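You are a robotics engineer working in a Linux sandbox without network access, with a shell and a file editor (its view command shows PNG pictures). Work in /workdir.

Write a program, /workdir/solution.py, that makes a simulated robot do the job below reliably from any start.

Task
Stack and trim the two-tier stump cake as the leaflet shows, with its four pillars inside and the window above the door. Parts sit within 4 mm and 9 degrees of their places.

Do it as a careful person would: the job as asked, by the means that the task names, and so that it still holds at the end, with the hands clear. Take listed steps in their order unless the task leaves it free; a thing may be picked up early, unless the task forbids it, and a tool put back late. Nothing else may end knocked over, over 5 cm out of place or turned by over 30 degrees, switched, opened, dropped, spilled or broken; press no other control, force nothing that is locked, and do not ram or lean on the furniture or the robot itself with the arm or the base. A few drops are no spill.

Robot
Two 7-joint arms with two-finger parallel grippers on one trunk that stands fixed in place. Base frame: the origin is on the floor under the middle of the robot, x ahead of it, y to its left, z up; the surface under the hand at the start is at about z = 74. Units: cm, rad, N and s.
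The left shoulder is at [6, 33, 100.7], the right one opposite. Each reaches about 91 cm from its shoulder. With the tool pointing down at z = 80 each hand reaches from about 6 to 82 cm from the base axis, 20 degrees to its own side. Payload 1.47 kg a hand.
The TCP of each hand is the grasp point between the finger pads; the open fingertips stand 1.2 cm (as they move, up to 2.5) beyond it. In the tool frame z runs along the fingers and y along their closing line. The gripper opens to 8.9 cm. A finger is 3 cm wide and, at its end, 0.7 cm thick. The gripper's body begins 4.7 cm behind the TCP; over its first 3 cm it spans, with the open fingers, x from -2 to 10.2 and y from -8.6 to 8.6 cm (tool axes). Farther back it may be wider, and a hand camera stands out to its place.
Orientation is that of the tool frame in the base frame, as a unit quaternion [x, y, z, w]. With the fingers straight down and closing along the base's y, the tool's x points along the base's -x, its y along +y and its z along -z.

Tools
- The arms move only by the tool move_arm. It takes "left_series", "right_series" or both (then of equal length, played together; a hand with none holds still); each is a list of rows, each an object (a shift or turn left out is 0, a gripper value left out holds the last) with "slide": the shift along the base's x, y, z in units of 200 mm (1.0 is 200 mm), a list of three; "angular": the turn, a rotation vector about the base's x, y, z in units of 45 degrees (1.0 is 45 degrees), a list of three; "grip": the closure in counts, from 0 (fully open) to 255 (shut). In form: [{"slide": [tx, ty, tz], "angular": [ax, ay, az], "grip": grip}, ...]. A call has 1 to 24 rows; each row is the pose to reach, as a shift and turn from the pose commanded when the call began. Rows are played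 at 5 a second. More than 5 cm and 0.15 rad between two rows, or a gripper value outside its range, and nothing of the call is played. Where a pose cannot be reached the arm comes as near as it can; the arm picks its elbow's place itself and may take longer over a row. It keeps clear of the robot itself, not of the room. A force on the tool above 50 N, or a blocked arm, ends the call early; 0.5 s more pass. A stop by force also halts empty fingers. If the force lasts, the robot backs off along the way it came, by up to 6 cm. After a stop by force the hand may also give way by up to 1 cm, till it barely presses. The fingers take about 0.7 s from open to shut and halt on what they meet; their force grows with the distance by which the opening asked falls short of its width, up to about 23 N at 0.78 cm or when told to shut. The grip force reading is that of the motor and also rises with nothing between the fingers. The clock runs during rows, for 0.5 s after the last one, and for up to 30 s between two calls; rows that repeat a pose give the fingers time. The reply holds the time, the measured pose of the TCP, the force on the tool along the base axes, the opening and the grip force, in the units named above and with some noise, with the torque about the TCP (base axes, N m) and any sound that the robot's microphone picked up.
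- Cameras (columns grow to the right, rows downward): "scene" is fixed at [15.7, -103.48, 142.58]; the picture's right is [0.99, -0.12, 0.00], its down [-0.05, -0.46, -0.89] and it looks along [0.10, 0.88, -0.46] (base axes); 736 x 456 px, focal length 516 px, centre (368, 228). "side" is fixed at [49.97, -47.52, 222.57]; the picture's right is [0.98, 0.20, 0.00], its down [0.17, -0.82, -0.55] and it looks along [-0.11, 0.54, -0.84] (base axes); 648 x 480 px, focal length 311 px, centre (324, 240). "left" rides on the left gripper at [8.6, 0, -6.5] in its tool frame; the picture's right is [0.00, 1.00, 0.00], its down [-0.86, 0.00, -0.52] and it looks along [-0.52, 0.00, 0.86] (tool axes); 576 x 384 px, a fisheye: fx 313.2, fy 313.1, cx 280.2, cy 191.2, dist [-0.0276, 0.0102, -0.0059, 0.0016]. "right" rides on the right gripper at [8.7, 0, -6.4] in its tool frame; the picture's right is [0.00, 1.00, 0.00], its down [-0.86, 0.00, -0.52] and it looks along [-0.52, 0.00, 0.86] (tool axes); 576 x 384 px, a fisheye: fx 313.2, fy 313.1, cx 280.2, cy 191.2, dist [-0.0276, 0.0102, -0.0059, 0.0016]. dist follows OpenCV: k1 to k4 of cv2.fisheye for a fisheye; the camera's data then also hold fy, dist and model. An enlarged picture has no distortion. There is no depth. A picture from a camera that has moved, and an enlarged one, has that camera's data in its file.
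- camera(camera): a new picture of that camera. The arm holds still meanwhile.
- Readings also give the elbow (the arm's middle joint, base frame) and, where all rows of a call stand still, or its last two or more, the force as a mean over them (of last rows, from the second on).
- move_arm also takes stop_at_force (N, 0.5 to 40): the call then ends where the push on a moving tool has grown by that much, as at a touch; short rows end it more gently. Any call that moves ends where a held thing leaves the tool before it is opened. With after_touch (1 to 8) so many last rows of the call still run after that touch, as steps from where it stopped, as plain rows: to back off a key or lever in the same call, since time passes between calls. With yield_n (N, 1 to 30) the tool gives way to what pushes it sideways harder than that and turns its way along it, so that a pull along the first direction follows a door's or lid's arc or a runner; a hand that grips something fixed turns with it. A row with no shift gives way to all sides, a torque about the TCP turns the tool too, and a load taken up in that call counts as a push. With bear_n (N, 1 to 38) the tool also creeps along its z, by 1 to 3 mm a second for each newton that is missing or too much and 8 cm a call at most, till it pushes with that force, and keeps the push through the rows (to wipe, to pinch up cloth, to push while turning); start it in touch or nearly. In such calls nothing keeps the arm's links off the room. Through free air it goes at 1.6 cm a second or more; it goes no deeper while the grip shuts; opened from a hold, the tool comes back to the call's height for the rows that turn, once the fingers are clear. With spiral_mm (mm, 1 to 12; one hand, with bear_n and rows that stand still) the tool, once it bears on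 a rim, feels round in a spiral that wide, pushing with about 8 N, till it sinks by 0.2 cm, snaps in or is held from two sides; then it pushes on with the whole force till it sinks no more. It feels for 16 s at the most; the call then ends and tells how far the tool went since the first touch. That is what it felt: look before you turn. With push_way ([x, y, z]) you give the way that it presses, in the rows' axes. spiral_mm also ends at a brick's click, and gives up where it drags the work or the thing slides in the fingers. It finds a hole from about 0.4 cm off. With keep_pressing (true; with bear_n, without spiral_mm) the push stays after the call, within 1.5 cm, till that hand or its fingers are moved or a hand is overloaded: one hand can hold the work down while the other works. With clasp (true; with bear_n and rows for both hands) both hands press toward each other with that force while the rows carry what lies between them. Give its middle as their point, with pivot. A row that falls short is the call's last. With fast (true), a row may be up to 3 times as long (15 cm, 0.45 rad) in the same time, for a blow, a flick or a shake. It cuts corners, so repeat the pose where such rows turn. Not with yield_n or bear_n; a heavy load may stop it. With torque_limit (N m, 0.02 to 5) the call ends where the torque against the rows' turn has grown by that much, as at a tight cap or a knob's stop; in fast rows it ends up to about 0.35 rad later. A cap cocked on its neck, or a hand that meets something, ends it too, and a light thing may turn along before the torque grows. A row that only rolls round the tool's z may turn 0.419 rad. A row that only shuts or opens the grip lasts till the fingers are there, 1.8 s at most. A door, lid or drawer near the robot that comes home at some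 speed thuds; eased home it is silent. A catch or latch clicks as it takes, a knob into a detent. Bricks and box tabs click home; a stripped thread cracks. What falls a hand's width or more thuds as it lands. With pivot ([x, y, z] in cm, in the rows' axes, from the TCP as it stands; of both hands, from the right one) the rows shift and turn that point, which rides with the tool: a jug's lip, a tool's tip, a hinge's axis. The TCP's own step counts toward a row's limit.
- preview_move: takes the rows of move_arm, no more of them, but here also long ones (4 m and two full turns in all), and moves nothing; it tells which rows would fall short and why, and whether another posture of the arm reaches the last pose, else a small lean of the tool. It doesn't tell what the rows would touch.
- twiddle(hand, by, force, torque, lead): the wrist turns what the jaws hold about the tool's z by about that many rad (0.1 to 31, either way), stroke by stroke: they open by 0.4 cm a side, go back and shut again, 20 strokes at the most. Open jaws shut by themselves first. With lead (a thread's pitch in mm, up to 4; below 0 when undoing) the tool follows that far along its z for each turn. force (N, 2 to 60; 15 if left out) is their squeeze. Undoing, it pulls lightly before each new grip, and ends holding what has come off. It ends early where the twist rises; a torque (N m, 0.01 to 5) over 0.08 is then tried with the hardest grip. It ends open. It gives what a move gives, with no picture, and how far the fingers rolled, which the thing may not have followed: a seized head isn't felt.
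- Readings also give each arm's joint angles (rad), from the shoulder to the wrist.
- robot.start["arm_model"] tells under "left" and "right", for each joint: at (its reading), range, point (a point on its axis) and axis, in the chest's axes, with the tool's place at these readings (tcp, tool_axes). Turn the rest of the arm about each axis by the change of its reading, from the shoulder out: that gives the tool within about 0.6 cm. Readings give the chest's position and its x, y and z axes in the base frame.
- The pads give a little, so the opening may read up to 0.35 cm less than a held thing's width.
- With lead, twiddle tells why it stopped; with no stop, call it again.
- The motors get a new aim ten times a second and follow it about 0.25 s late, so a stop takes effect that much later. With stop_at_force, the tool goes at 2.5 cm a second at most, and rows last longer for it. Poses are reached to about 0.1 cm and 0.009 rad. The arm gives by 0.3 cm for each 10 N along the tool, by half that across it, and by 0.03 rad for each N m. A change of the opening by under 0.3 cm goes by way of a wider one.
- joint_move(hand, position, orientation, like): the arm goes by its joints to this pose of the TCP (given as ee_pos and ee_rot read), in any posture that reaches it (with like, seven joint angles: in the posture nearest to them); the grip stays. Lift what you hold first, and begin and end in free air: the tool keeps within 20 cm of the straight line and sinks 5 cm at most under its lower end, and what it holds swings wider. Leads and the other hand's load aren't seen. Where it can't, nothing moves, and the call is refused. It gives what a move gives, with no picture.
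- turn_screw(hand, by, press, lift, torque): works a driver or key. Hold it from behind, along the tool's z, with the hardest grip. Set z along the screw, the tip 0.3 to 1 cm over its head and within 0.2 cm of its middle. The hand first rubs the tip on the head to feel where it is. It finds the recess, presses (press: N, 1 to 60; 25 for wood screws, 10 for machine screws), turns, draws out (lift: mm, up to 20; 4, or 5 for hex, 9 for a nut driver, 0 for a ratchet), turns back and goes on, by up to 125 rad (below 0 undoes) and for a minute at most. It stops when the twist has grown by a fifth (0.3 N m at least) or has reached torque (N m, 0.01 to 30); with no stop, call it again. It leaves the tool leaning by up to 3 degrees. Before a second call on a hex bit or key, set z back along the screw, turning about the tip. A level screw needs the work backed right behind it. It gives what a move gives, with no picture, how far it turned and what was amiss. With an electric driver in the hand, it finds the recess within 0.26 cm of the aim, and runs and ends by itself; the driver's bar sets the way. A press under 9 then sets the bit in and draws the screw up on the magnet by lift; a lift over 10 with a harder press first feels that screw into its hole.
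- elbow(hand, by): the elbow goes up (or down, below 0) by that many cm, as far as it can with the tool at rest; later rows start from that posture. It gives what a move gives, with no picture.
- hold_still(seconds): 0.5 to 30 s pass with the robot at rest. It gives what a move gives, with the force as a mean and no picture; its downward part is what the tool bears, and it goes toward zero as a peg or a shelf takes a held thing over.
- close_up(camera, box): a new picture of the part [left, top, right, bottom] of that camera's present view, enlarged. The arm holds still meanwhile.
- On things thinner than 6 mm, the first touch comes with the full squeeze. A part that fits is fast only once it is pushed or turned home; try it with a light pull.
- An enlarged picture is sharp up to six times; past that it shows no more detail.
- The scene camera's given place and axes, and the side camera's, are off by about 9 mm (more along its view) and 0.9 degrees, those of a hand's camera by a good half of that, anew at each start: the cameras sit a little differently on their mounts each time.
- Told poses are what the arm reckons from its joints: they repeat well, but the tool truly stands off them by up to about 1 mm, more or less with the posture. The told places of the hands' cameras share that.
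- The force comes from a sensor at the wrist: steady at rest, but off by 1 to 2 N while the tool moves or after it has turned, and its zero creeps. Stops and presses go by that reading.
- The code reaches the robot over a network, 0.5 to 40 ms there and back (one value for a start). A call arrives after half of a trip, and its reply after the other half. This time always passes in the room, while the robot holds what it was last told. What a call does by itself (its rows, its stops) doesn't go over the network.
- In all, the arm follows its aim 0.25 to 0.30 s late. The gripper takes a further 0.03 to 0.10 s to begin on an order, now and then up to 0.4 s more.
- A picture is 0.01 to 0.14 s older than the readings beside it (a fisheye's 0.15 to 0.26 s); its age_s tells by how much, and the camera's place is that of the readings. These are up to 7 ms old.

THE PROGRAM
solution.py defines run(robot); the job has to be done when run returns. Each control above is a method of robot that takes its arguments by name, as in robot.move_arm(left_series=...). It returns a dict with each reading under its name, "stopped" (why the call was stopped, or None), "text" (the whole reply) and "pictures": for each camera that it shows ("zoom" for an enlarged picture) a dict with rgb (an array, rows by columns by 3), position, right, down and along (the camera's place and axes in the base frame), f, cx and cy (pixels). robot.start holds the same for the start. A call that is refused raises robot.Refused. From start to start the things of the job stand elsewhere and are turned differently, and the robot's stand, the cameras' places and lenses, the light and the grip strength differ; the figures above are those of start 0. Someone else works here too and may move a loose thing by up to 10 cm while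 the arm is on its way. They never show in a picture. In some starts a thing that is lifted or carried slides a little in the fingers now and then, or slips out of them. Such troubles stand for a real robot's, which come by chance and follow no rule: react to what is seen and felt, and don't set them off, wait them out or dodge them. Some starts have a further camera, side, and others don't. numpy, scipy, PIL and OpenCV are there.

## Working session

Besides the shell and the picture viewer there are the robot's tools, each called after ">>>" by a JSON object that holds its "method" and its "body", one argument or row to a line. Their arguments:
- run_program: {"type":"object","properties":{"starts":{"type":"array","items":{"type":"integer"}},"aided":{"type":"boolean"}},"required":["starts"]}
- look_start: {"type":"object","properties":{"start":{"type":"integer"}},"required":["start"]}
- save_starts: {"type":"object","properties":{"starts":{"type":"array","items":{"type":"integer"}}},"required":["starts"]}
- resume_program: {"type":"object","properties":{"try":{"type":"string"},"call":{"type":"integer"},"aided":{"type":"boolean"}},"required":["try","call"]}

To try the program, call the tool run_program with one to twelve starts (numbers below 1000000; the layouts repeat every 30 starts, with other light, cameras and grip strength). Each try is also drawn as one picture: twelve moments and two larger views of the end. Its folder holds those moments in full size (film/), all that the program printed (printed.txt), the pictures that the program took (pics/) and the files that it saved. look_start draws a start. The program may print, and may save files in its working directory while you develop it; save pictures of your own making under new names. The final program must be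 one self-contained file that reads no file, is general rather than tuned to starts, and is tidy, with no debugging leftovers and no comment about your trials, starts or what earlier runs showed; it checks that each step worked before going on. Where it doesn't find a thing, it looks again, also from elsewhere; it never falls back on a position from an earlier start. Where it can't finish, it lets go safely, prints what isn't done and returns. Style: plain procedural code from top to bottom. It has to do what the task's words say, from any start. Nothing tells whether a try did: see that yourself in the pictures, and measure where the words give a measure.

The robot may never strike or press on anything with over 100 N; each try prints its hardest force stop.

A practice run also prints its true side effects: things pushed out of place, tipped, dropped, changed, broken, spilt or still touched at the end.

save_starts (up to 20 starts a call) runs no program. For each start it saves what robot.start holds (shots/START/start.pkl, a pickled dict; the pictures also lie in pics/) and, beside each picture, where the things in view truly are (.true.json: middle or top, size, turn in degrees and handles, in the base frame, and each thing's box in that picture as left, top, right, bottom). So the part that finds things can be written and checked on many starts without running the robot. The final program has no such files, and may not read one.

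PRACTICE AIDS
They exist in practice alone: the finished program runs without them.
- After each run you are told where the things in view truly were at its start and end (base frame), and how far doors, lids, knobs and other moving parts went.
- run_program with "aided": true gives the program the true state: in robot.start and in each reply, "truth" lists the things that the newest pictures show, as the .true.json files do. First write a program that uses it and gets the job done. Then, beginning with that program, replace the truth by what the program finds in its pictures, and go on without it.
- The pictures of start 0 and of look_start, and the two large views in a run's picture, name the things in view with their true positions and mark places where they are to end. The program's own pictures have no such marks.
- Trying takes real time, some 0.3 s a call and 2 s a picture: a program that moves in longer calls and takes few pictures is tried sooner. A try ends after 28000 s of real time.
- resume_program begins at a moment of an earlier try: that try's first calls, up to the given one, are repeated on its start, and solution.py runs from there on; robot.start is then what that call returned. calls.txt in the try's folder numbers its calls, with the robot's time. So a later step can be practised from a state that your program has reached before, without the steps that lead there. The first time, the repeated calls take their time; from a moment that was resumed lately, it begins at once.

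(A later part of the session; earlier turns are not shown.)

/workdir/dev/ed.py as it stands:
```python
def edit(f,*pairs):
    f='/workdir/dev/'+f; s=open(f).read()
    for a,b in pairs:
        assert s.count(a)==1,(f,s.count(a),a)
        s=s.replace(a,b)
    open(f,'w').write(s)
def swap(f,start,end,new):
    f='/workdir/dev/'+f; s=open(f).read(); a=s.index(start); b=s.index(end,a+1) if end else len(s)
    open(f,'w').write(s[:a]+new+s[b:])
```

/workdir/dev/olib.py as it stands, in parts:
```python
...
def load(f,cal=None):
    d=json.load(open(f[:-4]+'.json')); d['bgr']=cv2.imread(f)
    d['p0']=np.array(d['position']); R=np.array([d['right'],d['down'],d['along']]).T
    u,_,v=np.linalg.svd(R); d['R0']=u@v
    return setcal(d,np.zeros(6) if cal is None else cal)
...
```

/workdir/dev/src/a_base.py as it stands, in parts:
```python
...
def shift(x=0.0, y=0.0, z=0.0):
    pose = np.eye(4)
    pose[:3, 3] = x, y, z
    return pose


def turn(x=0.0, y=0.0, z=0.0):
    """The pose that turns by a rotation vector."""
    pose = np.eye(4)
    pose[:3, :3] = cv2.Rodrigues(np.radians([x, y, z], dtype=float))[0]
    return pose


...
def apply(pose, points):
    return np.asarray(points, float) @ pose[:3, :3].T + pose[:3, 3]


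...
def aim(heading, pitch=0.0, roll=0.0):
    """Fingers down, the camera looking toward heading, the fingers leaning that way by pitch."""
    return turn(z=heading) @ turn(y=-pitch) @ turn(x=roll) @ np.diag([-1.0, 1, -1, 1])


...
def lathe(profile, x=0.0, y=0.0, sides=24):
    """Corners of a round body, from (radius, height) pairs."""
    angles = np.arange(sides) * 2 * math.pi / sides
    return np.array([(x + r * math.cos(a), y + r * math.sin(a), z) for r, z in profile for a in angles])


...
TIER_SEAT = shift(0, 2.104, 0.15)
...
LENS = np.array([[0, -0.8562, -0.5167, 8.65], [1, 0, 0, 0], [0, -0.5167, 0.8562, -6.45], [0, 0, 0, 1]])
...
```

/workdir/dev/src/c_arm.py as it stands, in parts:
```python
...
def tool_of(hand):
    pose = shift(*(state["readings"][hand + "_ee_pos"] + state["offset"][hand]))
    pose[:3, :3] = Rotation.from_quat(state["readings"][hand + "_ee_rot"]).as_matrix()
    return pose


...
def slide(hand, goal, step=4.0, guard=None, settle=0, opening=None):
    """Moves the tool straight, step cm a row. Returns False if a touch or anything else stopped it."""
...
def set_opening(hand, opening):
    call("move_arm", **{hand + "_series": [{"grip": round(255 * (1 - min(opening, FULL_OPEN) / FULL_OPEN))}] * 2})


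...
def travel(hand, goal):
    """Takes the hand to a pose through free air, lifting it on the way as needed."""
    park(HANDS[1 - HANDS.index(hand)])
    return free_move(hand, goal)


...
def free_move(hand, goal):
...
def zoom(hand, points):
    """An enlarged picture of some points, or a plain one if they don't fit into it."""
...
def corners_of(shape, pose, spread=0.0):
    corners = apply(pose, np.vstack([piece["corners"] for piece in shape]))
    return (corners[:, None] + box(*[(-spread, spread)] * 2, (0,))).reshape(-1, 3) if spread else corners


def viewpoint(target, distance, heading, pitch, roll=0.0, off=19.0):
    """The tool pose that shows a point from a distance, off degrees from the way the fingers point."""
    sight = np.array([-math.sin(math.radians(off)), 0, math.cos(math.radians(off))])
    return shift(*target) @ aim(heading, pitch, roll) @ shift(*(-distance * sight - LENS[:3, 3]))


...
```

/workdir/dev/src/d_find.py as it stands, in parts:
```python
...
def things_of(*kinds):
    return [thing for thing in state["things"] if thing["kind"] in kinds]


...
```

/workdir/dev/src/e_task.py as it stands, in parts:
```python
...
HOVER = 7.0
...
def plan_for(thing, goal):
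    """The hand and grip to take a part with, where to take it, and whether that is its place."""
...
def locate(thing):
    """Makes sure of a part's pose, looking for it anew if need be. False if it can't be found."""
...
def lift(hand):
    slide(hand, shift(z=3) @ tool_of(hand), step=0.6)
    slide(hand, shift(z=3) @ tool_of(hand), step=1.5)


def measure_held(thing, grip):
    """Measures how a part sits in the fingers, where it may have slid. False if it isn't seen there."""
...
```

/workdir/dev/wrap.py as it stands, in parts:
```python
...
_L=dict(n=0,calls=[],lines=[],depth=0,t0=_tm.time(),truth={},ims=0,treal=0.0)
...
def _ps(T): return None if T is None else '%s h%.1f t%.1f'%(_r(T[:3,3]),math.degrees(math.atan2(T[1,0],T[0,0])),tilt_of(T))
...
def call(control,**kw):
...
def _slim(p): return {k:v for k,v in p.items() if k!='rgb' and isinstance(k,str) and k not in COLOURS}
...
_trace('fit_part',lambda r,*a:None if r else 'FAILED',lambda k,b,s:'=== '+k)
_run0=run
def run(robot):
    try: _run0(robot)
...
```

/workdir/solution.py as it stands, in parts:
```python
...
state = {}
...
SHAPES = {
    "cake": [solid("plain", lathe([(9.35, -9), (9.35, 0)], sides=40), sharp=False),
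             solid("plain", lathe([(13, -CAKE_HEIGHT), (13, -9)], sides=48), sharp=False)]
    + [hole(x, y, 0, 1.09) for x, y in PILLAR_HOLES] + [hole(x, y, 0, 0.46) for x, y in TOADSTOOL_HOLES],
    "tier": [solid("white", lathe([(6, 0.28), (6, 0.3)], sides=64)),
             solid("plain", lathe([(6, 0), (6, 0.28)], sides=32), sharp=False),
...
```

```bash
cd /workdir && ls runs/009_start4/film runs/009_start4/pics | head -90; cat runs/009_start4/printed.txt; ls; cat shots/4/pics/000_right.true.json | head -60
```

```text
runs/009_start4/film:
00_0s.png
01_23s.png
02_46s.png
03_68s.png
04_102s.png
05_131s.png
06_173s.png
07_217s.png
08_272s.png
09_340s.png
10_422s.png
11_516s.png

runs/009_start4/pics:
000_left.json
000_left.png
000_right.json
000_right.png
000_scene.json
000_scene.png
000_side.json
000_side.png
005_zoom.json
005_zoom.png
008_zoom.json
008_zoom.png
012_zoom.json
012_zoom.png
016_zoom.json
016_zoom.png
019_zoom.json
019_zoom.png
023_zoom.json
023_zoom.png
029_zoom.json
029_zoom.png
033_zoom.json
033_zoom.png
037_zoom.json
037_zoom.png
040_zoom.json
040_zoom.png
044_zoom.json
044_zoom.png
048_zoom.json
048_zoom.png
051_left.json
051_left.png
055_left.json
055_left.png
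059_left.json
059_left.png
065_right.json
065_right.png
069_right.json
069_right.png
072_right.json
072_right.png
080_zoom.json
080_zoom.png
092_zoom.json
092_zoom.png
095_zoom.json
095_zoom.png
106_zoom.json
106_zoom.png
110_zoom.json
110_zoom.png
123_zoom.json
123_zoom.png
125_zoom.json
125_zoom.png
136_zoom.json
136_zoom.png
141_zoom.json
141_zoom.png
152_zoom.json
152_zoom.png
154_zoom.json
154_zoom.png
165_zoom.json
165_zoom.png
169_zoom.json
169_zoom.png
179_zoom.json
179_zoom.png
181_zoom.json
181_zoom.png
191_zoom.json
Not done: tier, door, fungus, fungus, fungus, toadstool, toadstool, candle, candle, candle
calls 329 sim 516 real 434 robot 376 flags 9 ['feel_in -> FAILED', 'feel_in -> FAILED', 'push_home -> False end [-0.08, -0.22, 0.67, -0.1, 0.2, 0.3]', 'insert -> FALSE']
__pycache__
dev
pics
runs
shots
solution.py
start0
{"time_s": 0.0, "things": [{"name": "large stump tier", "centre": [52.0, -0.1, 79.1], "size": [26.0, 26.0, 10.2], "yaw": -89.0, "tilt": 0, "foot_top_z": [74.0, 84.2], "box": [240, 85, 402, 253]}, {"name": "cake pillar", "centre": [63.2, 40.9, 79.1], "size": [1.8, 1.8, 9.2], "yaw": -88.0, "tilt": 0, "foot_top_z": [74.5, 83.6], "box": [501, 218, 527, 249]}, {"name": "cake pillar", "centre": [63.4, 35.7, 79.1], "size": [1.8, 1.8, 9.2], "yaw": -88.0, "tilt": 0, "foot_top_z": [74.5, 83.6], "box": [483, 220, 510, 252]}, {"name": "cake pillar", "centre": [63.6, 30.5, 79.1], "size": [1.8, 1.8, 9.2], "yaw": -88.0, "tilt": 0, "foot_top_z": [74.5, 83.6], "box": [464, 221, 490, 255]}, {"name": "cake pillar", "centre": [63.8, 25.3, 79.1], "size": [1.8, 1.8, 9.2], "yaw": -88.0, "tilt": 0, "foot_top_z": [74.5, 83.6], "box": [442, 224, 468, 258]}, {"name": "small stump tier", "centre": [61.6, -31.9, 80.6], "size": [12.0, 12.0, 7.3], "yaw": -111.0, "tilt": 0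, "foot_top_z": [77.0, 84.3], "box": [100, 197, 172, 270]}, {"name": "beeswax candle", "centre": [57.8, 35.9, 78.2], "size": [0.9, 0.9, 7.5], "yaw": -88.0, "tilt": 0, "foot_top_z": [74.5, 82.0], "box": [496, 199, 514, 221]}, {"name": "beeswax candle", "centre": [57.9, 31.9, 78.2], "size": [0.9, 0.9, 7.5], "yaw": -88.0, "tilt": 0, "foot_top_z": [74.5, 82.0], "box": [481, 200, 500, 223]}, {"name": "beeswax candle", "centre": [58.1, 27.9, 78.2], "size": [0.9, 0.9, 7.5], "yaw": -88.0, "tilt": 0, "foot_top_z": [74.5, 82.0], "box": [465, 202, 483, 224]}, {"name": "marzipan toadstool", "centre": [35.6, 28.8, 75.0], "size": [3.2, 3.0, 6.1], "yaw": 47.0, "tilt": 73, "foot_top_z": [72.1, 78.0], "box": [480, 70, 510, 101]}, {"name": "marzipan toadstool", "centre": [49.1, 18.5, 75.0], "size": [3.2, 3.0, 6.1], "yaw": 178.0, "tilt": 73, "foot_top_z": [72.7, 77.4], "box": [416, 145, 452, 166]}, {"name": "marzipan shelf fungus", "centre": [33.0, -9.4, 74.7], "size": [4.8, 5.9, 1.5], "yaw": 39.0, "tilt": 0, "foot_top_z": [74.0, 75.5], "box": [240, 27, 282, 64]}, {"name": "marzipan shelf fungus", "centre": [58.1, -17.8, 74.7], "size": [4.8, 5.9, 1.5], "yaw": -90.0, "tilt": 0, "foot_top_z": [74.0, 75.5], "box": [201, 183, 229, 215]}, {"name": "marzipan shelf fungus", "centre": [47.9, -45.7, 74.7], "size": [4.8, 5.9, 1.5], "yaw": 179.0, "tilt": 0, "foot_top_z": [74.0, 75.5], "box": [52, 136, 80, 164]}, {"name": "marzipan fairy door", "centre": [47.7, 37.6, 76.6], "size": [4.0, 5.6, 5.2], "yaw": -144.0, "tilt": 0, "foot_top_z": [74.0, 79.2], "box": [507, 134, 531, 167]}, {"name": "marble door board", "centre": [43.8, 27.4, 74.4], "size": [10.0, 10.0, 0.8], "yaw": -115.0, "tilt": 0, "foot_top_z": [74.0, 74.8], "box": [442, 83, 513, 164]}]}
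```

```bash
cd /workdir && cat dev/mont.py; ls pics | head -50; python3 dev/mont.py pics/m1.png 3 0.8 runs/009_start4/f0168*.jpg runs/009_start4/f0172*.jpg runs/009_start4/f0182*.jpg runs/009_start4/f0184*.jpg runs/009_start4/f0238*.jpg runs/009_start4/f0271*.jpg
```

```text
import sys, cv2, numpy as np
def mont(files, cols, out, scale=1.0, labels=None):
    ims=[cv2.imread(f) if isinstance(f,str) else f for f in files]
    h=max(i.shape[0] for i in ims); w=max(i.shape[1] for i in ims)
    rows=(len(ims)+cols-1)//cols
    M=np.zeros((rows*h,cols*w,3),np.uint8)
    for k,i in enumerate(ims):
        M[(k//cols)*h:(k//cols)*h+i.shape[0],(k%cols)*w:(k%cols)*w+i.shape[1]]=i
        l=labels[k] if labels else (files[k][-28:] if isinstance(files[k],str) else '')
        cv2.putText(M,l,((k%cols)*w+4,(k//cols)*h+16),0,0.5,(0,255,255),1)
    if scale!=1: M=cv2.resize(M,None,fx=scale,fy=scale,interpolation=cv2.INTER_AREA if scale<1 else cv2.INTER_CUBIC)
    cv2.imwrite(out,M)
if __name__=='__main__':
    mont(sys.argv[4:],int(sys.argv[2]),sys.argv[1],float(sys.argv[3]))
m1.png
m2.png
```

View /workdir/pics/m1.png

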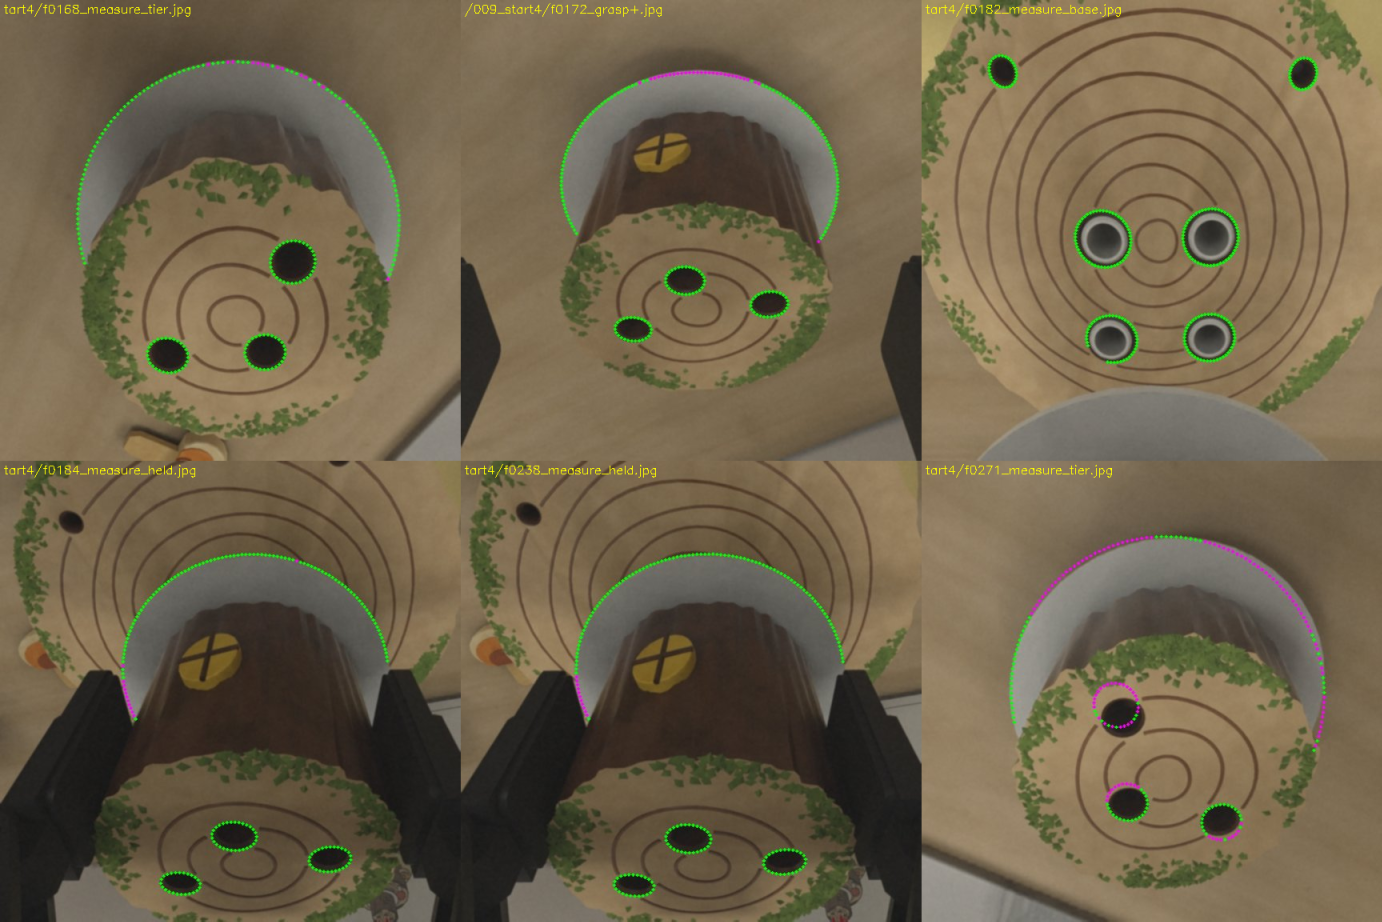

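```bash
cd /workdir && python3 - <<'E'
import pickle
for run,h in(('009_start4','right'),('009_start2',None),('009_start1',None),('008_start1',None)):
    calls,start=pickle.load(open(f'runs/{run}/calls.pkl','rb'))
    print(run)
    k0=None
    for k,(c,kw,r) in enumerate(calls):
        if isinstance(r,tuple): continue
        for hh in('left','right'):
            if 6.5<r[hh+'_opening']<8.5 and r[hh+'_grip_force']>5 and k0 is None: k0=k; h=hh
    for k in range(k0-3,k0+14):
        c,kw,r=calls[k]
        if isinstance(r,tuple): continue
        print(k+1,c,r['time_s'],r[h+'_ee_pos'],r[h+'_opening'],r[h+'_grip_force'],r[h+'_wrist_force'],r[h+'_ft_torque'])
    print(calls[k0][2]['text'])
E
sed -n 170,200p runs/009_start4/calls.txt | cut -c1-200
```

```text
009_start4
170 272.9 s move_arm
171 273.8 s move_arm
172 273.9 s close_up
173 274.9 s move_arm
174 277.5 s move_arm
175 279.7 s move_arm
176 281.6 s move_arm
177 282.8 s move_arm
178 284.4 s move_arm
179 285.4 s move_arm
180 288.3 s joint_move
181 290.3 s move_arm
182 290.3 s close_up
183 292.5 s move_arm
184 292.6 s close_up
185 293.4 s move_arm
186 294.8 s move_arm
187 298.3 s move_arm
188 299.3 s move_arm
189 300.4 s move_arm
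190 303.9 s move_arm
191 304.9 s move_arm
192 305.8 s move_arm
193 308.1 s move_arm
194 309.1 s move_arm
195 309.9 s move_arm
196 312.1 s move_arm
197 313.1 s move_arm
198 314.0 s move_arm
199 316.4 s move_arm
200 317.4 s move_armTraceback (most recent call last):
  File "<stdin>", line 9, in <module>
KeyError: 'left_opening'
```

```bash
cd /workdir && python3 - <<'E'
import cv2
a=cv2.imread('start0/pics/000_scene.png'); print(a.shape)
E
ls runs/002_start0/pics runs/003_start0/pics | head -80
```

```text
(456, 736, 3)
runs/002_start0/pics:
000_left.json
000_left.png
000_right.json
000_right.png
000_scene.json
000_scene.png
000_side.json
000_side.png
001_zoom.json
001_zoom.png
003_right.json
003_right.png
004_zoom.json
004_zoom.png

runs/003_start0/pics:
000_left.json
000_left.png
000_right.json
000_right.png
000_scene.json
000_scene.png
000_side.json
000_side.png
002_right.json
002_right.png
003_zoom.json
003_zoom.png
004_zoom.json
004_zoom.png
005_zoom.json
005_zoom.png
006_zoom.json
006_zoom.png
007_zoom.json
007_zoom.png
008_zoom.json
008_zoom.png
009_zoom.json
009_zoom.png
010_zoom.json
010_zoom.png
011_zoom.json
011_zoom.png
```

```bash
cd /workdir && cat > dev/show.py <<'E'
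import pickle,sys,glob
run=glob.glob('/workdir/runs/%s*'%sys.argv[1])[0]; h=sys.argv[2]; a,b=int(sys.argv[3]),int(sys.argv[4])
calls,start=pickle.load(open(run+'/calls.pkl','rb'))
for k in range(a-1,min(b,len(calls))):
    c,kw,r=calls[k]
    if isinstance(r,tuple) or h+'_opening' not in r: continue
    print(k+1,c[:6],r['time_s'],r[h+'_ee_pos'],'op',r[h+'_opening'],'gf',r[h+'_grip_force'],'F',r[h+'_wrist_force'],'T',r[h+'_ft_torque'],(r['stopped'] or '')[:30])
E
python3 dev/show.py 009_start4 right 175 265; python3 -c "
import pickle
calls,start=pickle.load(open('/workdir/runs/009_start4/calls.pkl','rb'))
print(calls[176][2]['text']); print(calls[186][2]['text'])"
```

```text
175 move_a 279.7 [58.11, -29.11, 82.38] op 8.88 gf 0.0 F [-0.1, -0.1, 0.0] T [-0.01, -0.01, 0.0] 
176 move_a 281.6 [59.82, -30.46, 82.33] op 8.88 gf 0.1 F [0.3, 0.0, -0.2] T [0.01, 0.04, 0.0] 
177 move_a 282.8 [59.84, -30.42, 82.61] op 7.92 gf 23.7 F [-1.1, -0.3, 2.8] T [-0.02, 0.04, -0.02] 
178 move_a 284.4 [59.82, -30.42, 85.37] op 7.68 gf 23.1 F [0.0, 0.1, -3.6] T [0.04, 0.05, 0.0] 
179 move_a 285.4 [59.81, -30.45, 88.39] op 7.52 gf 24.0 F [0.1, 0.1, -3.4] T [0.03, 0.08, 0.0] 
180 joint_ 288.3 [53.62, -0.02, 104.16] op 7.52 gf 23.6 F [-0.6, 0.0, -4.4] T [0.0, -0.02, -0.01] 
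181 move_a 290.3 [53.49, 0.17, 104.25] op 7.52 gf 23.6 F [-0.4, -0.2, -4.4] T [0.04, 0.0, 0.0] 
183 move_a 292.5 [51.88, 0.68, 91.59] op 7.52 gf 23.9 F [-0.2, -0.1, -3.8] T [0.03, 0.05, 0.0] 
185 move_a 293.4 [51.88, 0.44, 91.79] op 7.52 gf 23.7 F [-0.2, -0.2, -3.8] T [0.04, 0.05, 0.0] 
186 move_a 294.8 [51.94, 0.51, 90.41] op 7.52 gf 23.4 F [-0.1, 0.1, -3.9] T [0.01, 0.05, 0.0] 
187 move_a 298.3 [51.85, 0.48, 89.51] op 7.52 gf 23.3 F [0.1, 0.2, -3.1] T [0.03, 0.09, 0.01] stopped in row 14 (right hand)
188 move_a 299.3 [51.94, 0.57, 90.02] op 7.52 gf 23.8 F [-0.1, -0.2, -3.5] T [0.05, 0.05, -0.01] 
189 move_a 300.4 [51.7, 0.51, 90.46] op 7.52 gf 23.4 F [-0.1, -0.3, -3.2] T [0.06, 0.06, -0.01] 
190 move_a 303.9 [51.73, 0.55, 89.54] op 7.52 gf 23.7 F [0.7, 0.2, -2.5] T [0.01, 0.0, 0.04] stopped in row 14 (right hand)
191 move_a 304.9 [51.68, 0.54, 90.03] op 7.52 gf 23.0 F [-0.1, 0.2, -3.1] T [-0.01, 0.06, 0.02] 
192 move_a 305.8 [52.13, 0.41, 90.39] op 7.52 gf 23.4 F [-0.3, 0.2, -3.1] T [-0.01, 0.03, 0.02] 
193 move_a 308.1 [52.11, 0.44, 90.04] op 7.52 gf 23.0 F [0.2, -0.3, -1.4] T [0.04, 0.07, -0.01] stopped in row 9 (right hand):
194 move_a 309.1 [52.06, 0.5, 90.53] op 7.52 gf 23.1 F [0.3, 0.0, -2.8] T [-0.01, 0.12, -0.01] 
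195 move_a 309.9 [52.01, 0.66, 90.36] op 7.52 gf 23.1 F [0.3, 0.0, -3.1] T [0.02, 0.12, 0.0] 
196 move_a 312.1 [51.98, 0.68, 90.07] op 7.52 gf 23.0 F [0.1, 0.2, -2.2] T [-0.02, 0.05, 0.0] stopped in row 8 (right hand):
197 move_a 313.1 [51.96, 0.74, 90.54] op 7.52 gf 23.2 F [-0.1, -0.1, -3.4] T [0.06, 0.06, 0.0] 
198 move_a 314.0 [51.9, 0.26, 90.42] op 7.52 gf 23.6 F [0.0, 0.2, -3.1] T [-0.01, 0.09, 0.0] 
199 move_a 316.4 [51.91, 0.3, 90.02] op 7.52 gf 23.3 F [-0.1, 0.0, -2.0] T [0.01, 0.01, 0.01] stopped in row 9 (right hand):
200 move_a 317.4 [51.88, 0.34, 90.48] op 7.52 gf 23.4 F [-0.1, -0.1, -3.4] T [0.03, 0.03, 0.0] 
201 move_a 318.4 [51.55, 0.58, 90.43] op 7.52 gf 23.3 F [0.0, -0.1, -3.1] T [0.03, 0.07, 0.0] 
202 move_a 321.9 [51.56, 0.58, 89.62] op 7.52 gf 23.5 F [0.8, 0.5, -2.2] T [0.02, -0.03, 0.03] stopped in row 14 (right hand)
203 move_a 322.9 [51.43, 0.58, 90.12] op 7.52 gf 23.3 F [0.1, 0.2, -3.0] T [-0.01, 0.07, 0.0] 
204 move_a 324.0 [52.39, 0.43, 90.38] op 7.52 gf 23.3 F [-0.2, 0.0, -3.1] T [0.01, 0.02, 0.01] 
205 move_a 326.2 [52.38, 0.43, 90.08] op 7.52 gf 23.5 F [0.1, 0.2, -2.0] T [-0.01, 0.11, 0.0] stopped in row 8 (right hand):
206 move_a 327.1 [52.35, 0.41, 90.54] op 7.52 gf 23.5 F [-0.1, 0.0, -3.1] T [0.02, 0.08, 0.0] 
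207 move_a 328.1 [52.33, 0.41, 91.21] op 7.52 gf 23.2 F [0.4, 0.1, -3.2] T [-0.01, 0.14, -0.01] 
208 move_a 330.7 [53.57, 0.05, 104.21] op 7.52 gf 23.0 F [-0.3, -0.2, -3.4] T [0.04, 0.06, 0.01] 
210 move_a 332.9 [51.82, 0.45, 91.66] op 7.52 gf 23.0 F [0.1, 0.1, -3.0] T [0.03, 0.11, 0.01] 
212 move_a 333.8 [51.96, 0.4, 91.73] op 7.52 gf 23.7 F [0.2, 0.1, -3.2] T [0.02, 0.11, 0.0] 
213 move_a 335.2 [51.88, 0.47, 90.39] op 7.52 gf 23.3 F [0.5, 0.4, -2.8] T [-0.02, 0.16, 0.0] 
214 move_a 338.8 [51.87, 0.51, 89.54] op 7.48 gf 23.1 F [0.1, 0.6, -2.7] T [0.08, 0.03, 0.03] stopped in row 14 (right hand)
215 move_a 339.8 [51.91, 0.46, 90.02] op 7.48 gf 23.8 F [-0.2, 0.0, -3.2] T [0.02, 0.03, 0.01] 
216 move_a 340.8 [51.7, 0.52, 90.42] op 7.52 gf 24.1 F [-0.1, -0.2, -3.4] T [0.05, 0.05, -0.01] 
217 move_a 344.4 [51.69, 0.51, 89.51] op 7.48 gf 22.7 F [1.0, 1.4, -2.5] T [0.06, -0.02, 0.04] stopped in row 14 (right hand)
218 move_a 345.3 [51.64, 0.4, 90.01] op 7.48 gf 22.7 F [-0.2, 0.1, -2.9] T [0.0, 0.04, 0.02] 
219 move_a 346.3 [52.15, 0.4, 90.42] op 7.48 gf 23.0 F [-0.2, 0.1, -3.0] T [-0.01, 0.05, 0.0] 
220 move_a 348.6 [52.16, 0.45, 90.07] op 7.48 gf 23.2 F [0.2, -0.2, -2.2] T [0.07, 0.08, -0.01] stopped in row 9 (right hand):
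221 move_a 349.6 [52.1, 0.4, 90.53] op 7.48 gf 23.2 F [0.0, 0.0, -3.1] T [0.03, 0.08, 0.01] 
222 move_a 350.3 [51.96, 0.65, 90.41] op 7.48 gf 23.2 F [0.1, -0.1, -3.0] T [0.04, 0.1, 0.0] 
223 move_a 353.4 [51.92, 0.56, 89.7] op 7.48 gf 23.1 F [0.1, -0.1, -3.3] T [0.03, 0.09, -0.01] stopped in row 13 (right hand)
224 move_a 354.4 [52.02, 0.55, 90.16] op 7.48 gf 23.3 F [0.2, 0.0, -3.4] T [0.03, 0.1, 0.0] 
225 move_a 355.3 [51.83, 0.31, 90.49] op 7.48 gf 23.3 F [0.0, -0.1, -3.1] T [0.05, 0.07, 0.01] 
226 move_a 357.8 [51.8, 0.29, 90.06] op 7.48 gf 22.5 F [0.1, -0.2, -2.0] T [0.06, 0.06, 0.0] stopped in row 9 (right hand):
227 move_a 358.8 [51.88, 0.2, 90.48] op 7.48 gf 23.2 F [0.0, 0.0, -3.2] T [0.0, 0.1, -0.02] 
228 move_a 359.7 [51.44, 0.6, 90.48] op 7.48 gf 22.6 F [0.1, 0.0, -3.0] T [0.01, 0.09, 0.0] 
229 move_a 362.1 [51.53, 0.55, 90.09] op 7.48 gf 23.4 F [-0.1, 0.2, -2.1] T [-0.01, 0.04, 0.0] stopped in row 9 (right hand):
230 move_a 363.1 [51.51, 0.52, 90.53] op 7.48 gf 22.9 F [-0.2, 0.0, -3.3] T [0.0, 0.04, 0.0] 
231 move_a 364.2 [52.26, 0.33, 90.4] op 7.48 gf 22.8 F [-0.4, -0.1, -3.1] T [0.04, 0.02, 0.0] 
232 move_a 366.6 [52.27, 0.38, 90.06] op 7.48 gf 23.8 F [0.2, 0.1, -2.3] T [-0.03, 0.06, -0.02] stopped in row 9 (right hand):
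233 move_a 367.6 [52.23, 0.36, 90.5] op 7.48 gf 23.1 F [0.1, -0.1, -3.3] T [0.02, 0.09, -0.01] 
234 move_a 368.5 [52.26, 0.47, 91.22] op 7.48 gf 23.0 F [0.2, 0.0, -3.2] T [0.02, 0.1, 0.0] 
235 move_a 371.1 [53.48, -0.09, 104.14] op 7.48 gf 22.9 F [-0.4, -0.1, -3.6] T [0.0, 0.01, 0.0] 
237 move_a 373.3 [51.99, 0.41, 91.73] op 7.48 gf 22.9 F [0.0, 0.0, -3.3] T [0.0, 0.07, -0.03] 
239 move_a 374.2 [52.0, 0.42, 91.75] op 7.48 gf 23.0 F [0.1, 0.1, -3.1] T [-0.01, 0.08, -0.02] 
240 move_a 375.6 [51.86, 0.43, 90.39] op 7.48 gf 22.9 F [0.0, 0.2, -3.0] T [-0.02, 0.07, -0.01] 
241 move_a 379.0 [51.92, 0.5, 89.59] op 7.48 gf 22.7 F [-0.1, 0.7, -2.5] T [0.11, 0.05, 0.04] stopped in row 13 (right hand)
242 move_a 379.9 [52.01, 0.42, 90.1] op 7.48 gf 22.9 F [0.1, -0.1, -3.1] T [0.03, 0.09, 0.0] 
243 move_a 380.9 [51.62, 0.4, 90.39] op 7.48 gf 23.0 F [0.0, -0.1, -3.3] T [0.02, 0.07, 0.0] 
244 move_a 384.3 [51.81, 0.54, 89.5] op 7.48 gf 22.7 F [-0.5, 0.2, -0.8] T [0.03, 0.03, 0.05] 
245 move_a 385.1 [51.8, 0.52, 89.47] op 7.48 gf 23.0 F [0.6, 2.0, 1.1] T [0.09, -0.11, 0.08] 
246 move_a 386.4 [51.78, 0.47, 89.47] op 7.48 gf 22.0 F [1.5, 2.9, -1.1] T [0.19, -0.08, 0.15] stopped in row 4 (right hand):
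247 move_a 387.7 [51.72, 0.51, 89.66] op 7.32 gf 24.2 F [2.2, 3.6, -1.7] T [0.23, -0.09, 0.12] 
248 move_a 388.6 [51.68, 0.49, 89.55] op 7.32 gf 23.8 F [1.3, 3.5, 1.2] T [0.25, -0.13, 0.17] 
249 move_a 390.0 [51.68, 0.49, 89.55] op 7.32 gf 23.5 F [1.9, 3.2, -1.2] T [0.2, -0.1, 0.11] stopped in row 4 (right hand):
250 move_a 390.8 [51.79, 0.48, 89.75] op 7.32 gf 23.4 F [1.0, 3.6, -0.8] T [0.21, -0.08, 0.13] 
251 move_a 392.1 [51.78, 0.47, 89.62] op 7.32 gf 23.7 F [1.0, 3.6, -1.6] T [0.21, -0.03, 0.14] stopped in row 2 (right hand):
252 move_a 392.8 [51.62, 0.47, 89.87] op 7.32 gf 23.9 F [2.1, 4.1, -0.9] T [0.25, -0.12, 0.14] 
253 move_a 394.0 [51.68, 0.49, 89.59] op 7.32 gf 23.9 F [2.5, 3.3, 0.9] T [0.19, -0.21, 0.11] 
254 move_a 395.5 [51.68, 0.47, 89.59] op 7.28 gf 23.3 F [2.8, 3.3, -0.8] T [0.17, -0.13, 0.12] stopped in row 5 (right hand):
255 move_a 396.2 [51.77, 0.49, 89.67] op 7.32 gf 23.2 F [2.1, 4.8, -2.5] T [0.31, -0.06, 0.18] 
256 move_a 397.5 [51.73, 0.46, 89.63] op 7.32 gf 23.8 F [1.6, 3.5, -1.6] T [0.21, -0.09, 0.14] stopped in row 2 (right hand):
257 move_a 398.9 [51.82, 0.33, 91.3] op 7.32 gf 24.0 F [0.1, -0.1, -3.0] T [0.05, 0.07, 0.01] 
258 move_a 400.3 [51.72, 0.29, 97.25] op 7.32 gf 23.8 F [0.0, 0.1, -3.3] T [0.01, 0.05, 0.01] 
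259 joint_ 401.7 [59.79, -30.71, 86.64] op 7.32 gf 23.8 F [0.4, 0.0, -2.6] T [0.03, 0.1, 0.01] 
260 move_a 402.9 [59.81, -30.53, 86.71] op 7.32 gf 23.7 F [0.3, 0.1, -2.6] T [0.02, 0.09, -0.01] 
262 move_a 405.4 [59.78, -30.56, 83.39] op 7.32 gf 23.0 F [0.1, 0.1, -2.9] T [0.04, 0.07, 0.01] 
263 move_a 407.9 [59.92, -30.63, 82.84] op 7.32 gf 23.3 F [0.1, 0.0, -2.4] T [0.03, 0.04, 0.01] stopped in row 10 (right hand)
264 move_a 409.1 [59.92, -30.63, 82.84] op 8.88 gf 0.0 F [-0.3, 0.0, 0.0] T [0.02, -0.04, 0.02] 
265 move_a 410.5 [58.14, -29.36, 82.85] op 8.88 gf 0.1 F [-0.1, -0.1, -0.2] T [0.03, -0.01, 0.0] 
time_s: 282.8
left_ee_pos: [32.84, 49.95, 112.06]
left_ee_rot: [0.345, 0.938, 0.003, -0.003]
left_wrist_force: [0.7, -0.3, 0.9]
left_mean force: [0.7, -0.4, 0.91]
left_ft_torque: [0.04, 0.1, -0.01]
left_opening: 3.0
left_grip_force: 0.1
left_joint angles: [-0.565, -0.522, 0.007, 2.086, -0.007, 1.578, 1.876]
left_elbow: [-2.49, 27.59, 128.7]
right_ee_pos: [59.84, -30.42, 82.61]
right_ee_rot: [0.312, 0.95, 0.001, -0.004]
right_wrist_force: [-1.1, -0.3, 2.8]
right_mean force: [-0.96, -0.4, 2.13]
right_ft_torque: [-0.02, 0.04, -0.02]
right_opening: 7.92
right_grip_force: 23.7
right_joint angles: [0.024, 0.408, 0.023, 1.929, -0.007, 0.812, -2.454]
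right_elbow: [22.39, -32.5, 125.49]
right joints allow a turn about the tool's z of: [6.109, -0.698]
chest position: [-0.01, -0.01, 100.71]
chest axes: [[1.0, 0.0, 0.0001], [0.0, 1.0, 0.0], [-0.0001, 0.0, 1.0]]
time_s: 298.3
left_ee_pos: [32.85, 49.96, 112.04]
left_ee_rot: [0.345, 0.938, 0.003, -0.003]
left_wrist_force: [0.5, -0.3, 0.5]
left_ft_torque: [0.04, 0.07, -0.01]
left_opening: 3.0
left_grip_force: 0.0
left_joint angles: [-0.565, -0.522, 0.007, 2.086, -0.007, 1.578, 1.876]
left_elbow: [-2.49, 27.59, 128.7]
right_ee_pos: [51.85, 0.48, 89.51]
right_ee_rot: [0.12, 0.993, 0.001, 0.003]
right_wrist_force: [0.1, 0.2, -3.1]
right_ft_torque: [0.03, 0.09, 0.01]
right_opening: 7.52
right_grip_force: 23.3
right_joint angles: [0.6, 0.387, 0.035, 1.745, -0.017, 1.004, -2.258]
right_elbow: [19.0, -23.8, 125.9]
right joints allow a turn about the tool's z of: [5.934, -0.873]
chest position: [0.01, -0.01, 100.71]
chest axes: [[1.0, 0.0, -0.0001], [0.0, 1.0, 0.0], [0.0001, 0.0, 1.0]]
stopped in row 14 (right hand): the force on the tool changed by as much as was asked; the commanded pose now lies on the row's line, as far along as the tool got
```

```bash
cd /workdir && python3 dev/mont.py pics/m1.png 3 0.7 runs/003_start0/pics/00[3-8]_zoom.png
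```

```text
(no output)
```

View /workdir/pics/m1.png

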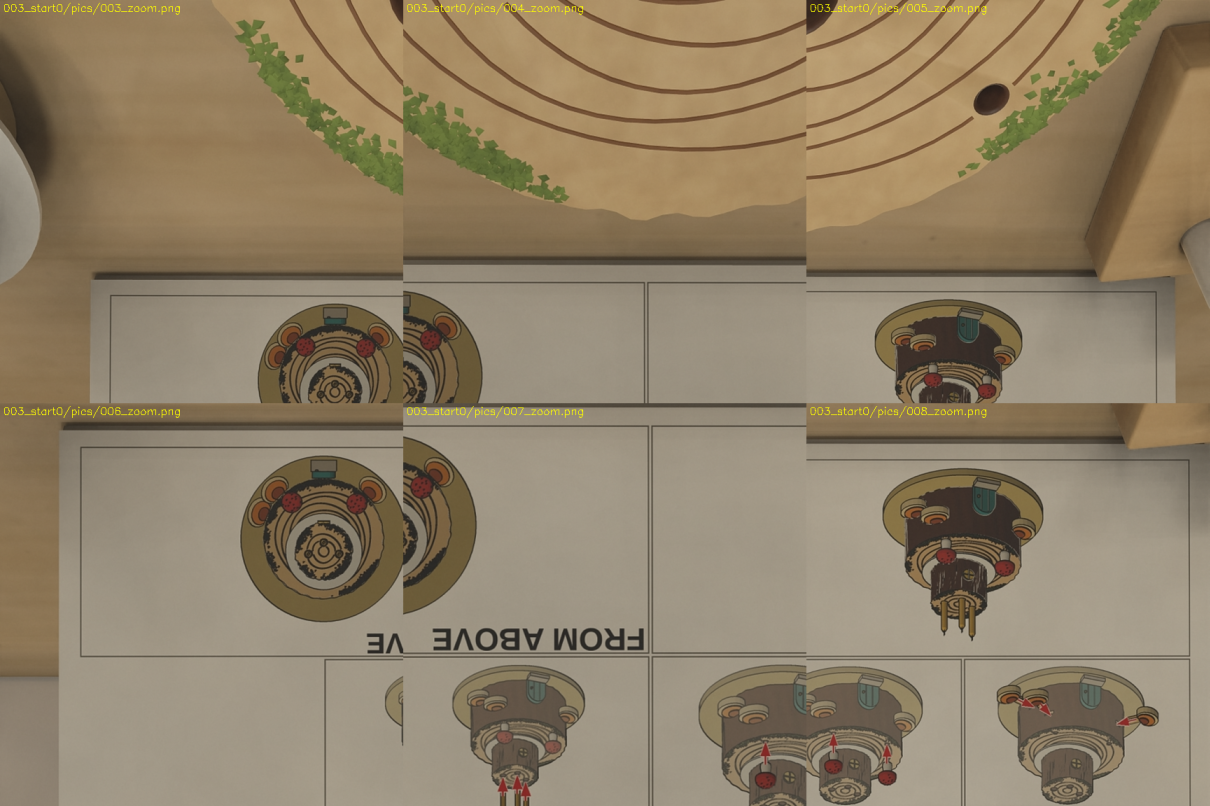

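```bash
cd /workdir/dev && cat replay.py; ls; cat refine.py; cat t8.py
```

```text
"""replay.py RUN [SRC]: runs a program against the recorded replies of a run"""
import sys,os,pickle,glob,cv2,numpy as np
run=sys.argv[1].rstrip('/'); out=run+'/replay'; os.makedirs(out,exist_ok=True); os.environ['DEVOUT']=out
calls,start=pickle.load(open(run+'/calls.pkl','rb'))
src=''.join(open(f).read() for f in sorted(glob.glob(sys.argv[2]+'/*.py')))+open(os.path.dirname(os.path.abspath(__file__))+'/wrap.py').read() if len(sys.argv)>2 else open(run+'/solution.py').read()
files=dict(zip([k+1 for k,c in enumerate(calls) if c[0] in('camera','close_up') and not isinstance(c[2],tuple)],sorted((f for f in glob.glob(run+'/pics/*.png') if '/000_' not in f),key=lambda f:int(os.path.basename(f).split('_')[0]))))
class R:
    class Refused(Exception): pass
    def __init__(s): s.start=start; s.k=0
    def __getattr__(s,name):
        def f(**kw):
            c,_,r=calls[s.k]; s.k+=1
            assert c==name,('diverged',s.k,c,name)
            if isinstance(r,tuple): raise R.Refused(r[1])
            r=dict(r); r['pictures']={a:dict(b,rgb=cv2.imread(files[s.k])[...,::-1]) for a,b in r['pictures'].items()}
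            return r
        return f
G={}; exec(compile(src,'sol','exec'),G); G['run'](R())
build.sh
cal1l.npy
cal1r.npy
dl.py
ed.py
kin.py
mont.py
old
olib.py
refine.py
replay.py
show.py
src
t1.py
t2.py
t3.py
t4.py
t5.py
t6.py
t7.py
t8.py
t9.py
truth.py
wrap.py
x1.py
x2.py
x3.py
x4.py
xlib.py
from dl import *
def rbox(xs,ys,zs,b):
    out=[]
    for k in range(3):
        L=[(xs[0]+b,xs[1]-b),(ys[0]+b,ys[1]-b),(zs[0]+b,zs[1]-b)]; L[k]=(xs,ys,zs)[k]; out.append(box(*L))
    return np.vstack(out)
def sd(flat,u):
    ring=cv2.convexHull(flat.astype(np.float32),returnPoints=False)[:,0]; a=flat[ring]; s=np.roll(a,-1,0)-a
    n=s[:,::-1]*(1,-1)/(norm(s,axis=1)[:,None]+1e-9); return (u@n.T-(a*n).sum(1)).max(1)
def refine(mk,p0,groups,free=None,sig=(1,1,1,20,20,20),positive=(),per=0.04):
    """groups: list of (pose, [(pic, M, others)]): the part is at M@pose in pic"""
    keys=[k for k in p0 if free is None or k in free]; d0=np.array([p0[a] for a in keys],float); n=len(keys)
    views=[(g,v) for g,(T,vs) in enumerate(groups) for v in vs]; m=n+6*len(groups)
    x=np.r_[d0,np.zeros(6*len(groups)+3*len(views))]
    par=lambda x: dict(p0,**dict(zip(keys,x)))
    def pose(x,i):
        g,(p,M,o)=views[i]; return shift(*x[m+3*i:m+3*i+3])@M@groups[g][0]@motion(x[n+6*g:n+6*g+6])
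    def sq(x,i):
        p=views[i][1][0]; k=p.get('squeeze',1); H=inv(p['tool'])@pose(x*0,i); M=inv(H)@np.diag([1,k,1,1])@H
        return [(c,apply(M,v)) for c,v in mk(par(x))]
    build=lambda x,i:[solid(c,v,sharp=c!='soft') for c,v in sq(x,i)]
    for reach in(.3,.2,.14,.12,.1):
        obs=[]
        for i,(g,(p,M,o)) in enumerate(views):
            shape=build(x,i)
            e=find_edges(p,shape,pose(x,i),list(o),reach); own=outline(p,shape,pose(x,i),list(o)); obs.append((e,own[2],own[3]))
        def res(x):
            S=mk(par(x)); out=[(x[:n]-d0)/.3*.02,x[m:]/per*.02*3,(x[n:m].reshape(-1,6)/sig).ravel()*.06]
            for i,(e,own,sc) in enumerate(obs):
                P=pose(x,i)
                for j,(c,v) in enumerate(sq(x,i) if 'squeeze' in views[i][1][0] else S):
                    k=own==j
                    if k.any(): out.append(sd(project(views[i][1][0],apply(P,v)),e['found'][k])/sc*np.sqrt(e['worth'][k]))
            return np.concatenate(out)
        s=least_squares(res,x,x_scale=np.r_[[.01]*n,[.01,.01,.01,.3,.3,.3]*len(groups),[.01]*(3*len(views))],bounds=(np.r_[np.where([a in positive for a in keys],0.001,d0-.4),[-99]*(len(x)-n)],np.r_[d0+.4,[99]*(len(x)-n)]),loss='cauchy',f_scale=reach*.2,max_nfev=12); x=s.x
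    print('mad',np.median(abs(s.fun)).round(4),{a:round(float(v),2) for a,v in zip(keys,x)})
    ims=[]
    for i,(g,(p,M,o)) in enumerate(views):
        shape=build(x,i); P=pose(x,i); P1,q=fit([p],shape,P,(.3,.3,.3,8,8,8),o,reach=.2); print('  ',g,p['n'],'tilt %.1f'%tilt_of(P),P[:3,3].round(2),x[m+3*i:m+3*i+3].round(2),'single',six(inv(P)@P1),round(q,2))
        ims.append(wire(p,shape,P,o))
    return ims
from refine import *
reset(); pic,ns,calls=load_pics('008'); F={f['n']:f for f in load_fits('008')}
def tab(p): return [(c,np.vstack([box((-p['tw'],p['tw']),(0,p['t1']),z),box((-p['tw2'],p['tw2']),(p['t2'],),z)])) for c,z in (('plain',(.21,.23)),('soft',(-.21,.21)),('plain',(-.23,-.21)))]
TP=dict(tw=.79,t1=2.3,tw2=.5,t2=2.81)
def door(p):
    pan=[]
    for y,i in((0,p['b']),(-p['b'],0),(-p['d']+p['b'],0),(-p['d'],p['b'])):
        w=p['w']-i; pan+=[(w*math.cos(a),y,p['az']+w*math.sin(a)) for a in np.linspace(0,math.pi,11)]+[(s*w,y,p['z0']+i) for s in(-1,1)]
    return [('teal',np.array(pan)),('plain',rbox((-p['sw'],p['sw']),(p['sy'],p['sy1']),(p['z0'],p['sz']),p['sb']))]+tab(p)
p0=dict(TP,b=.03,d=.93,w=1.79,az=.71,z0=-2.7,sw=2.,sy=-2.79,sy1=-.95,sz=-2.07,sb=.12)
groups=[]
for t,h in((370,387),(401,418),(463,480),(585,602)):
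    ins=[n for n in ns if n<t][-2:]; T=F[t]['out']
    M=pic(h)['tool']@inv(pic(h)['tool']) 
    held=F[h]['pose']; ax=F[h]['axes']
    D=shift(*(-ax[:3,1]*(inv(ax)@held)[1,3]))   # centred
    pic(h)['squeeze']=3.31/3.58
    groups.append((T,[(pic(n),np.eye(4),[]) for n in ins+[t]]+[(pic(h),D@held@inv(T),[])]))
    print(t,(inv(ax)@held)[:3,3])
ims=refine(door,p0,groups,positive=('b','sb'),sig=(1,1,1,.5,.5,20))
mont(ims[:8],4,'../pics/m1.png',0.62)
```

```bash
cd /workdir/dev && python3 - <<'E'
from ed import *
edit('wrap.py',("_run0=run\n","""_L.update(step=0,skip=0,resume=None)
_fp0=fit_part
def fit_part(*a):
    _L['step']+=1
    if _L['step']<=_L['skip']: return True
    _pk.dump((_L['step'],_L['n'],dict({k:v for k,v in state.items() if k not in('robot','survey','readings')},readings={k:v for k,v in state['readings'].items() if k!='pictures'},first={h:dict(_slim(p),rgb=p['rgb'].astype(np.uint8)) for h,p in state['first'].items()})),open(_OUT+'/state_%04d.pkl'%_L['n'],'wb'))
    return _fp0(*a)
_prep0=prepare
def prepare(robot):
    if not _L['resume']: return _prep0(robot)
    step,_L['n0'],s=_pk.load(open(_L['resume'],'rb')); _L['skip']=step-1
    state.update(s); state['robot']=robot; state['readings'].update(robot.start)
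    for t in state['things']:
        if t['kind'] in SHAPES: t['shape']=SHAPES[t['kind']]
    return True
_run0=run
"""))
E
cat > resume.sh <<'E'
#!/bin/bash
# resume.sh STATEFILE [extra.py]
cd /workdir/dev
cat src/*.py wrap.py > ../solution.py; echo "_L['resume']='$(realpath $1)'" >> ../solution.py; [ -n "$2" ] && cat $2 >> ../solution.py
python3 -m py_compile ../solution.py && wc -l ../solution.py
E
chmod +x resume.sh; export OMP_NUM_THREADS=1; time python3 replay.py ../runs/009_start4 src | tail -3; ls ../runs/009_start4/replay/*.pkl
```

```text
Not done: tier, door, fungus, fungus, fungus, toadstool, toadstool, candle, candle, candle
calls 329 sim 516 real 60 robot 1 flags 9 ['feel_in -> FAILED', 'feel_in -> FAILED', 'push_home -> False end [-0.08, -0.22, 0.67, -0.1, 0.2, 0.3]', 'insert -> FALSE']
../runs/009_start4/replay/calls.pkl
../runs/009_start4/replay/fits.pkl
../runs/009_start4/replay/pics.pkl
../runs/009_start4/replay/state_0059.pkl
../runs/009_start4/replay/state_0086.pkl
../runs/009_start4/replay/state_0111.pkl
../runs/009_start4/replay/state_0136.pkl
../runs/009_start4/replay/state_0160.pkl
real	1m0.520s
user	1m0.262s
sys	0m0.357s
```

```bash
cd /workdir/dev && cat > x5.py <<'E'
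def _show(tag,h):
    r=state['readings']; print(tag,r['time_s'],r[h+'_ee_pos'],'op',r[h+'_opening'],'gf',r[h+'_grip_force'],'F',r[h+'_wrist_force'],r[h+'_ft_torque'])
def _run0(robot):
    prepare(robot)
    cake,tier=things_of('cake')[0],things_of('tier')[0]
    locate(tier); plan=plan_for(tier,cake['pose']@TIER_SEAT); h,grip=plan['hand'],plan['grip']
    travel(h,tier['pose']@grip['tool']@shift(grip['lead'],0,-HOVER))
    before=tier['pose']@grip['tool']@shift(grip['lead'])
    slide(h,before,step=0.5,guard=4); slide(h,tool_of(h)@shift(-grip['lead']),step=0.3,guard=5)
    t0=tool_of(h)
    for w in (8.55,8.3):
        set_opening(h,w); _show('close %.2f'%w,h)
        call('hold_still',seconds=2); _show('  ',h)
        slide(h,shift(z=0.8)@t0,step=0.2,settle=3); _show(' up',h)
        call('hold_still',seconds=5); _show('  ',h)
        slide(h,t0,step=0.1,guard=2.5); _show(' down',h)
        set_opening(h,8.88)
    set_opening(h,8.3); tier['held']=(h,inv(tool_of(h))@tier['pose'])
    lift(h); _show('lifted',h)
    measure_held(tier,grip)
    print(travel(h,shift(50,-18,112)@inv(shift(*tool_of(h)[:3,3]))@tool_of(h))); _show('up',h)
    measure_held(tier,grip)
    T=tool_of(h)@tier['held'][1]; print('tier',_ps(T))
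    for hd,pitch in((-90,90),(-90,80),(-60,90)):
        P=viewpoint(T[:3,3],27,hd,pitch,off=19)@np.eye(4)
        P=shift(*T[:3,3])@aim(hd,pitch)@turn(z=180)@shift(*(-27*np.array([-math.sin(math.radians(22)),0,math.cos(math.radians(22))])-LENS[:3,3]))
        ok=free_move('left',P); print(ok,_ps(P))
        if ok:
            zoom('left',corners_of(tier['shape'],T,0.5)); zoom('left',apply(T,lathe([(3.5,-1),(3.5,0)])))
    call('hold_still',seconds=20); _show('end',h)
    measure_held(tier,grip)
E
./resume.sh ../runs/009_start4/replay/state_0160.pkl x5.py
```

```text
1662 ../solution.py
```

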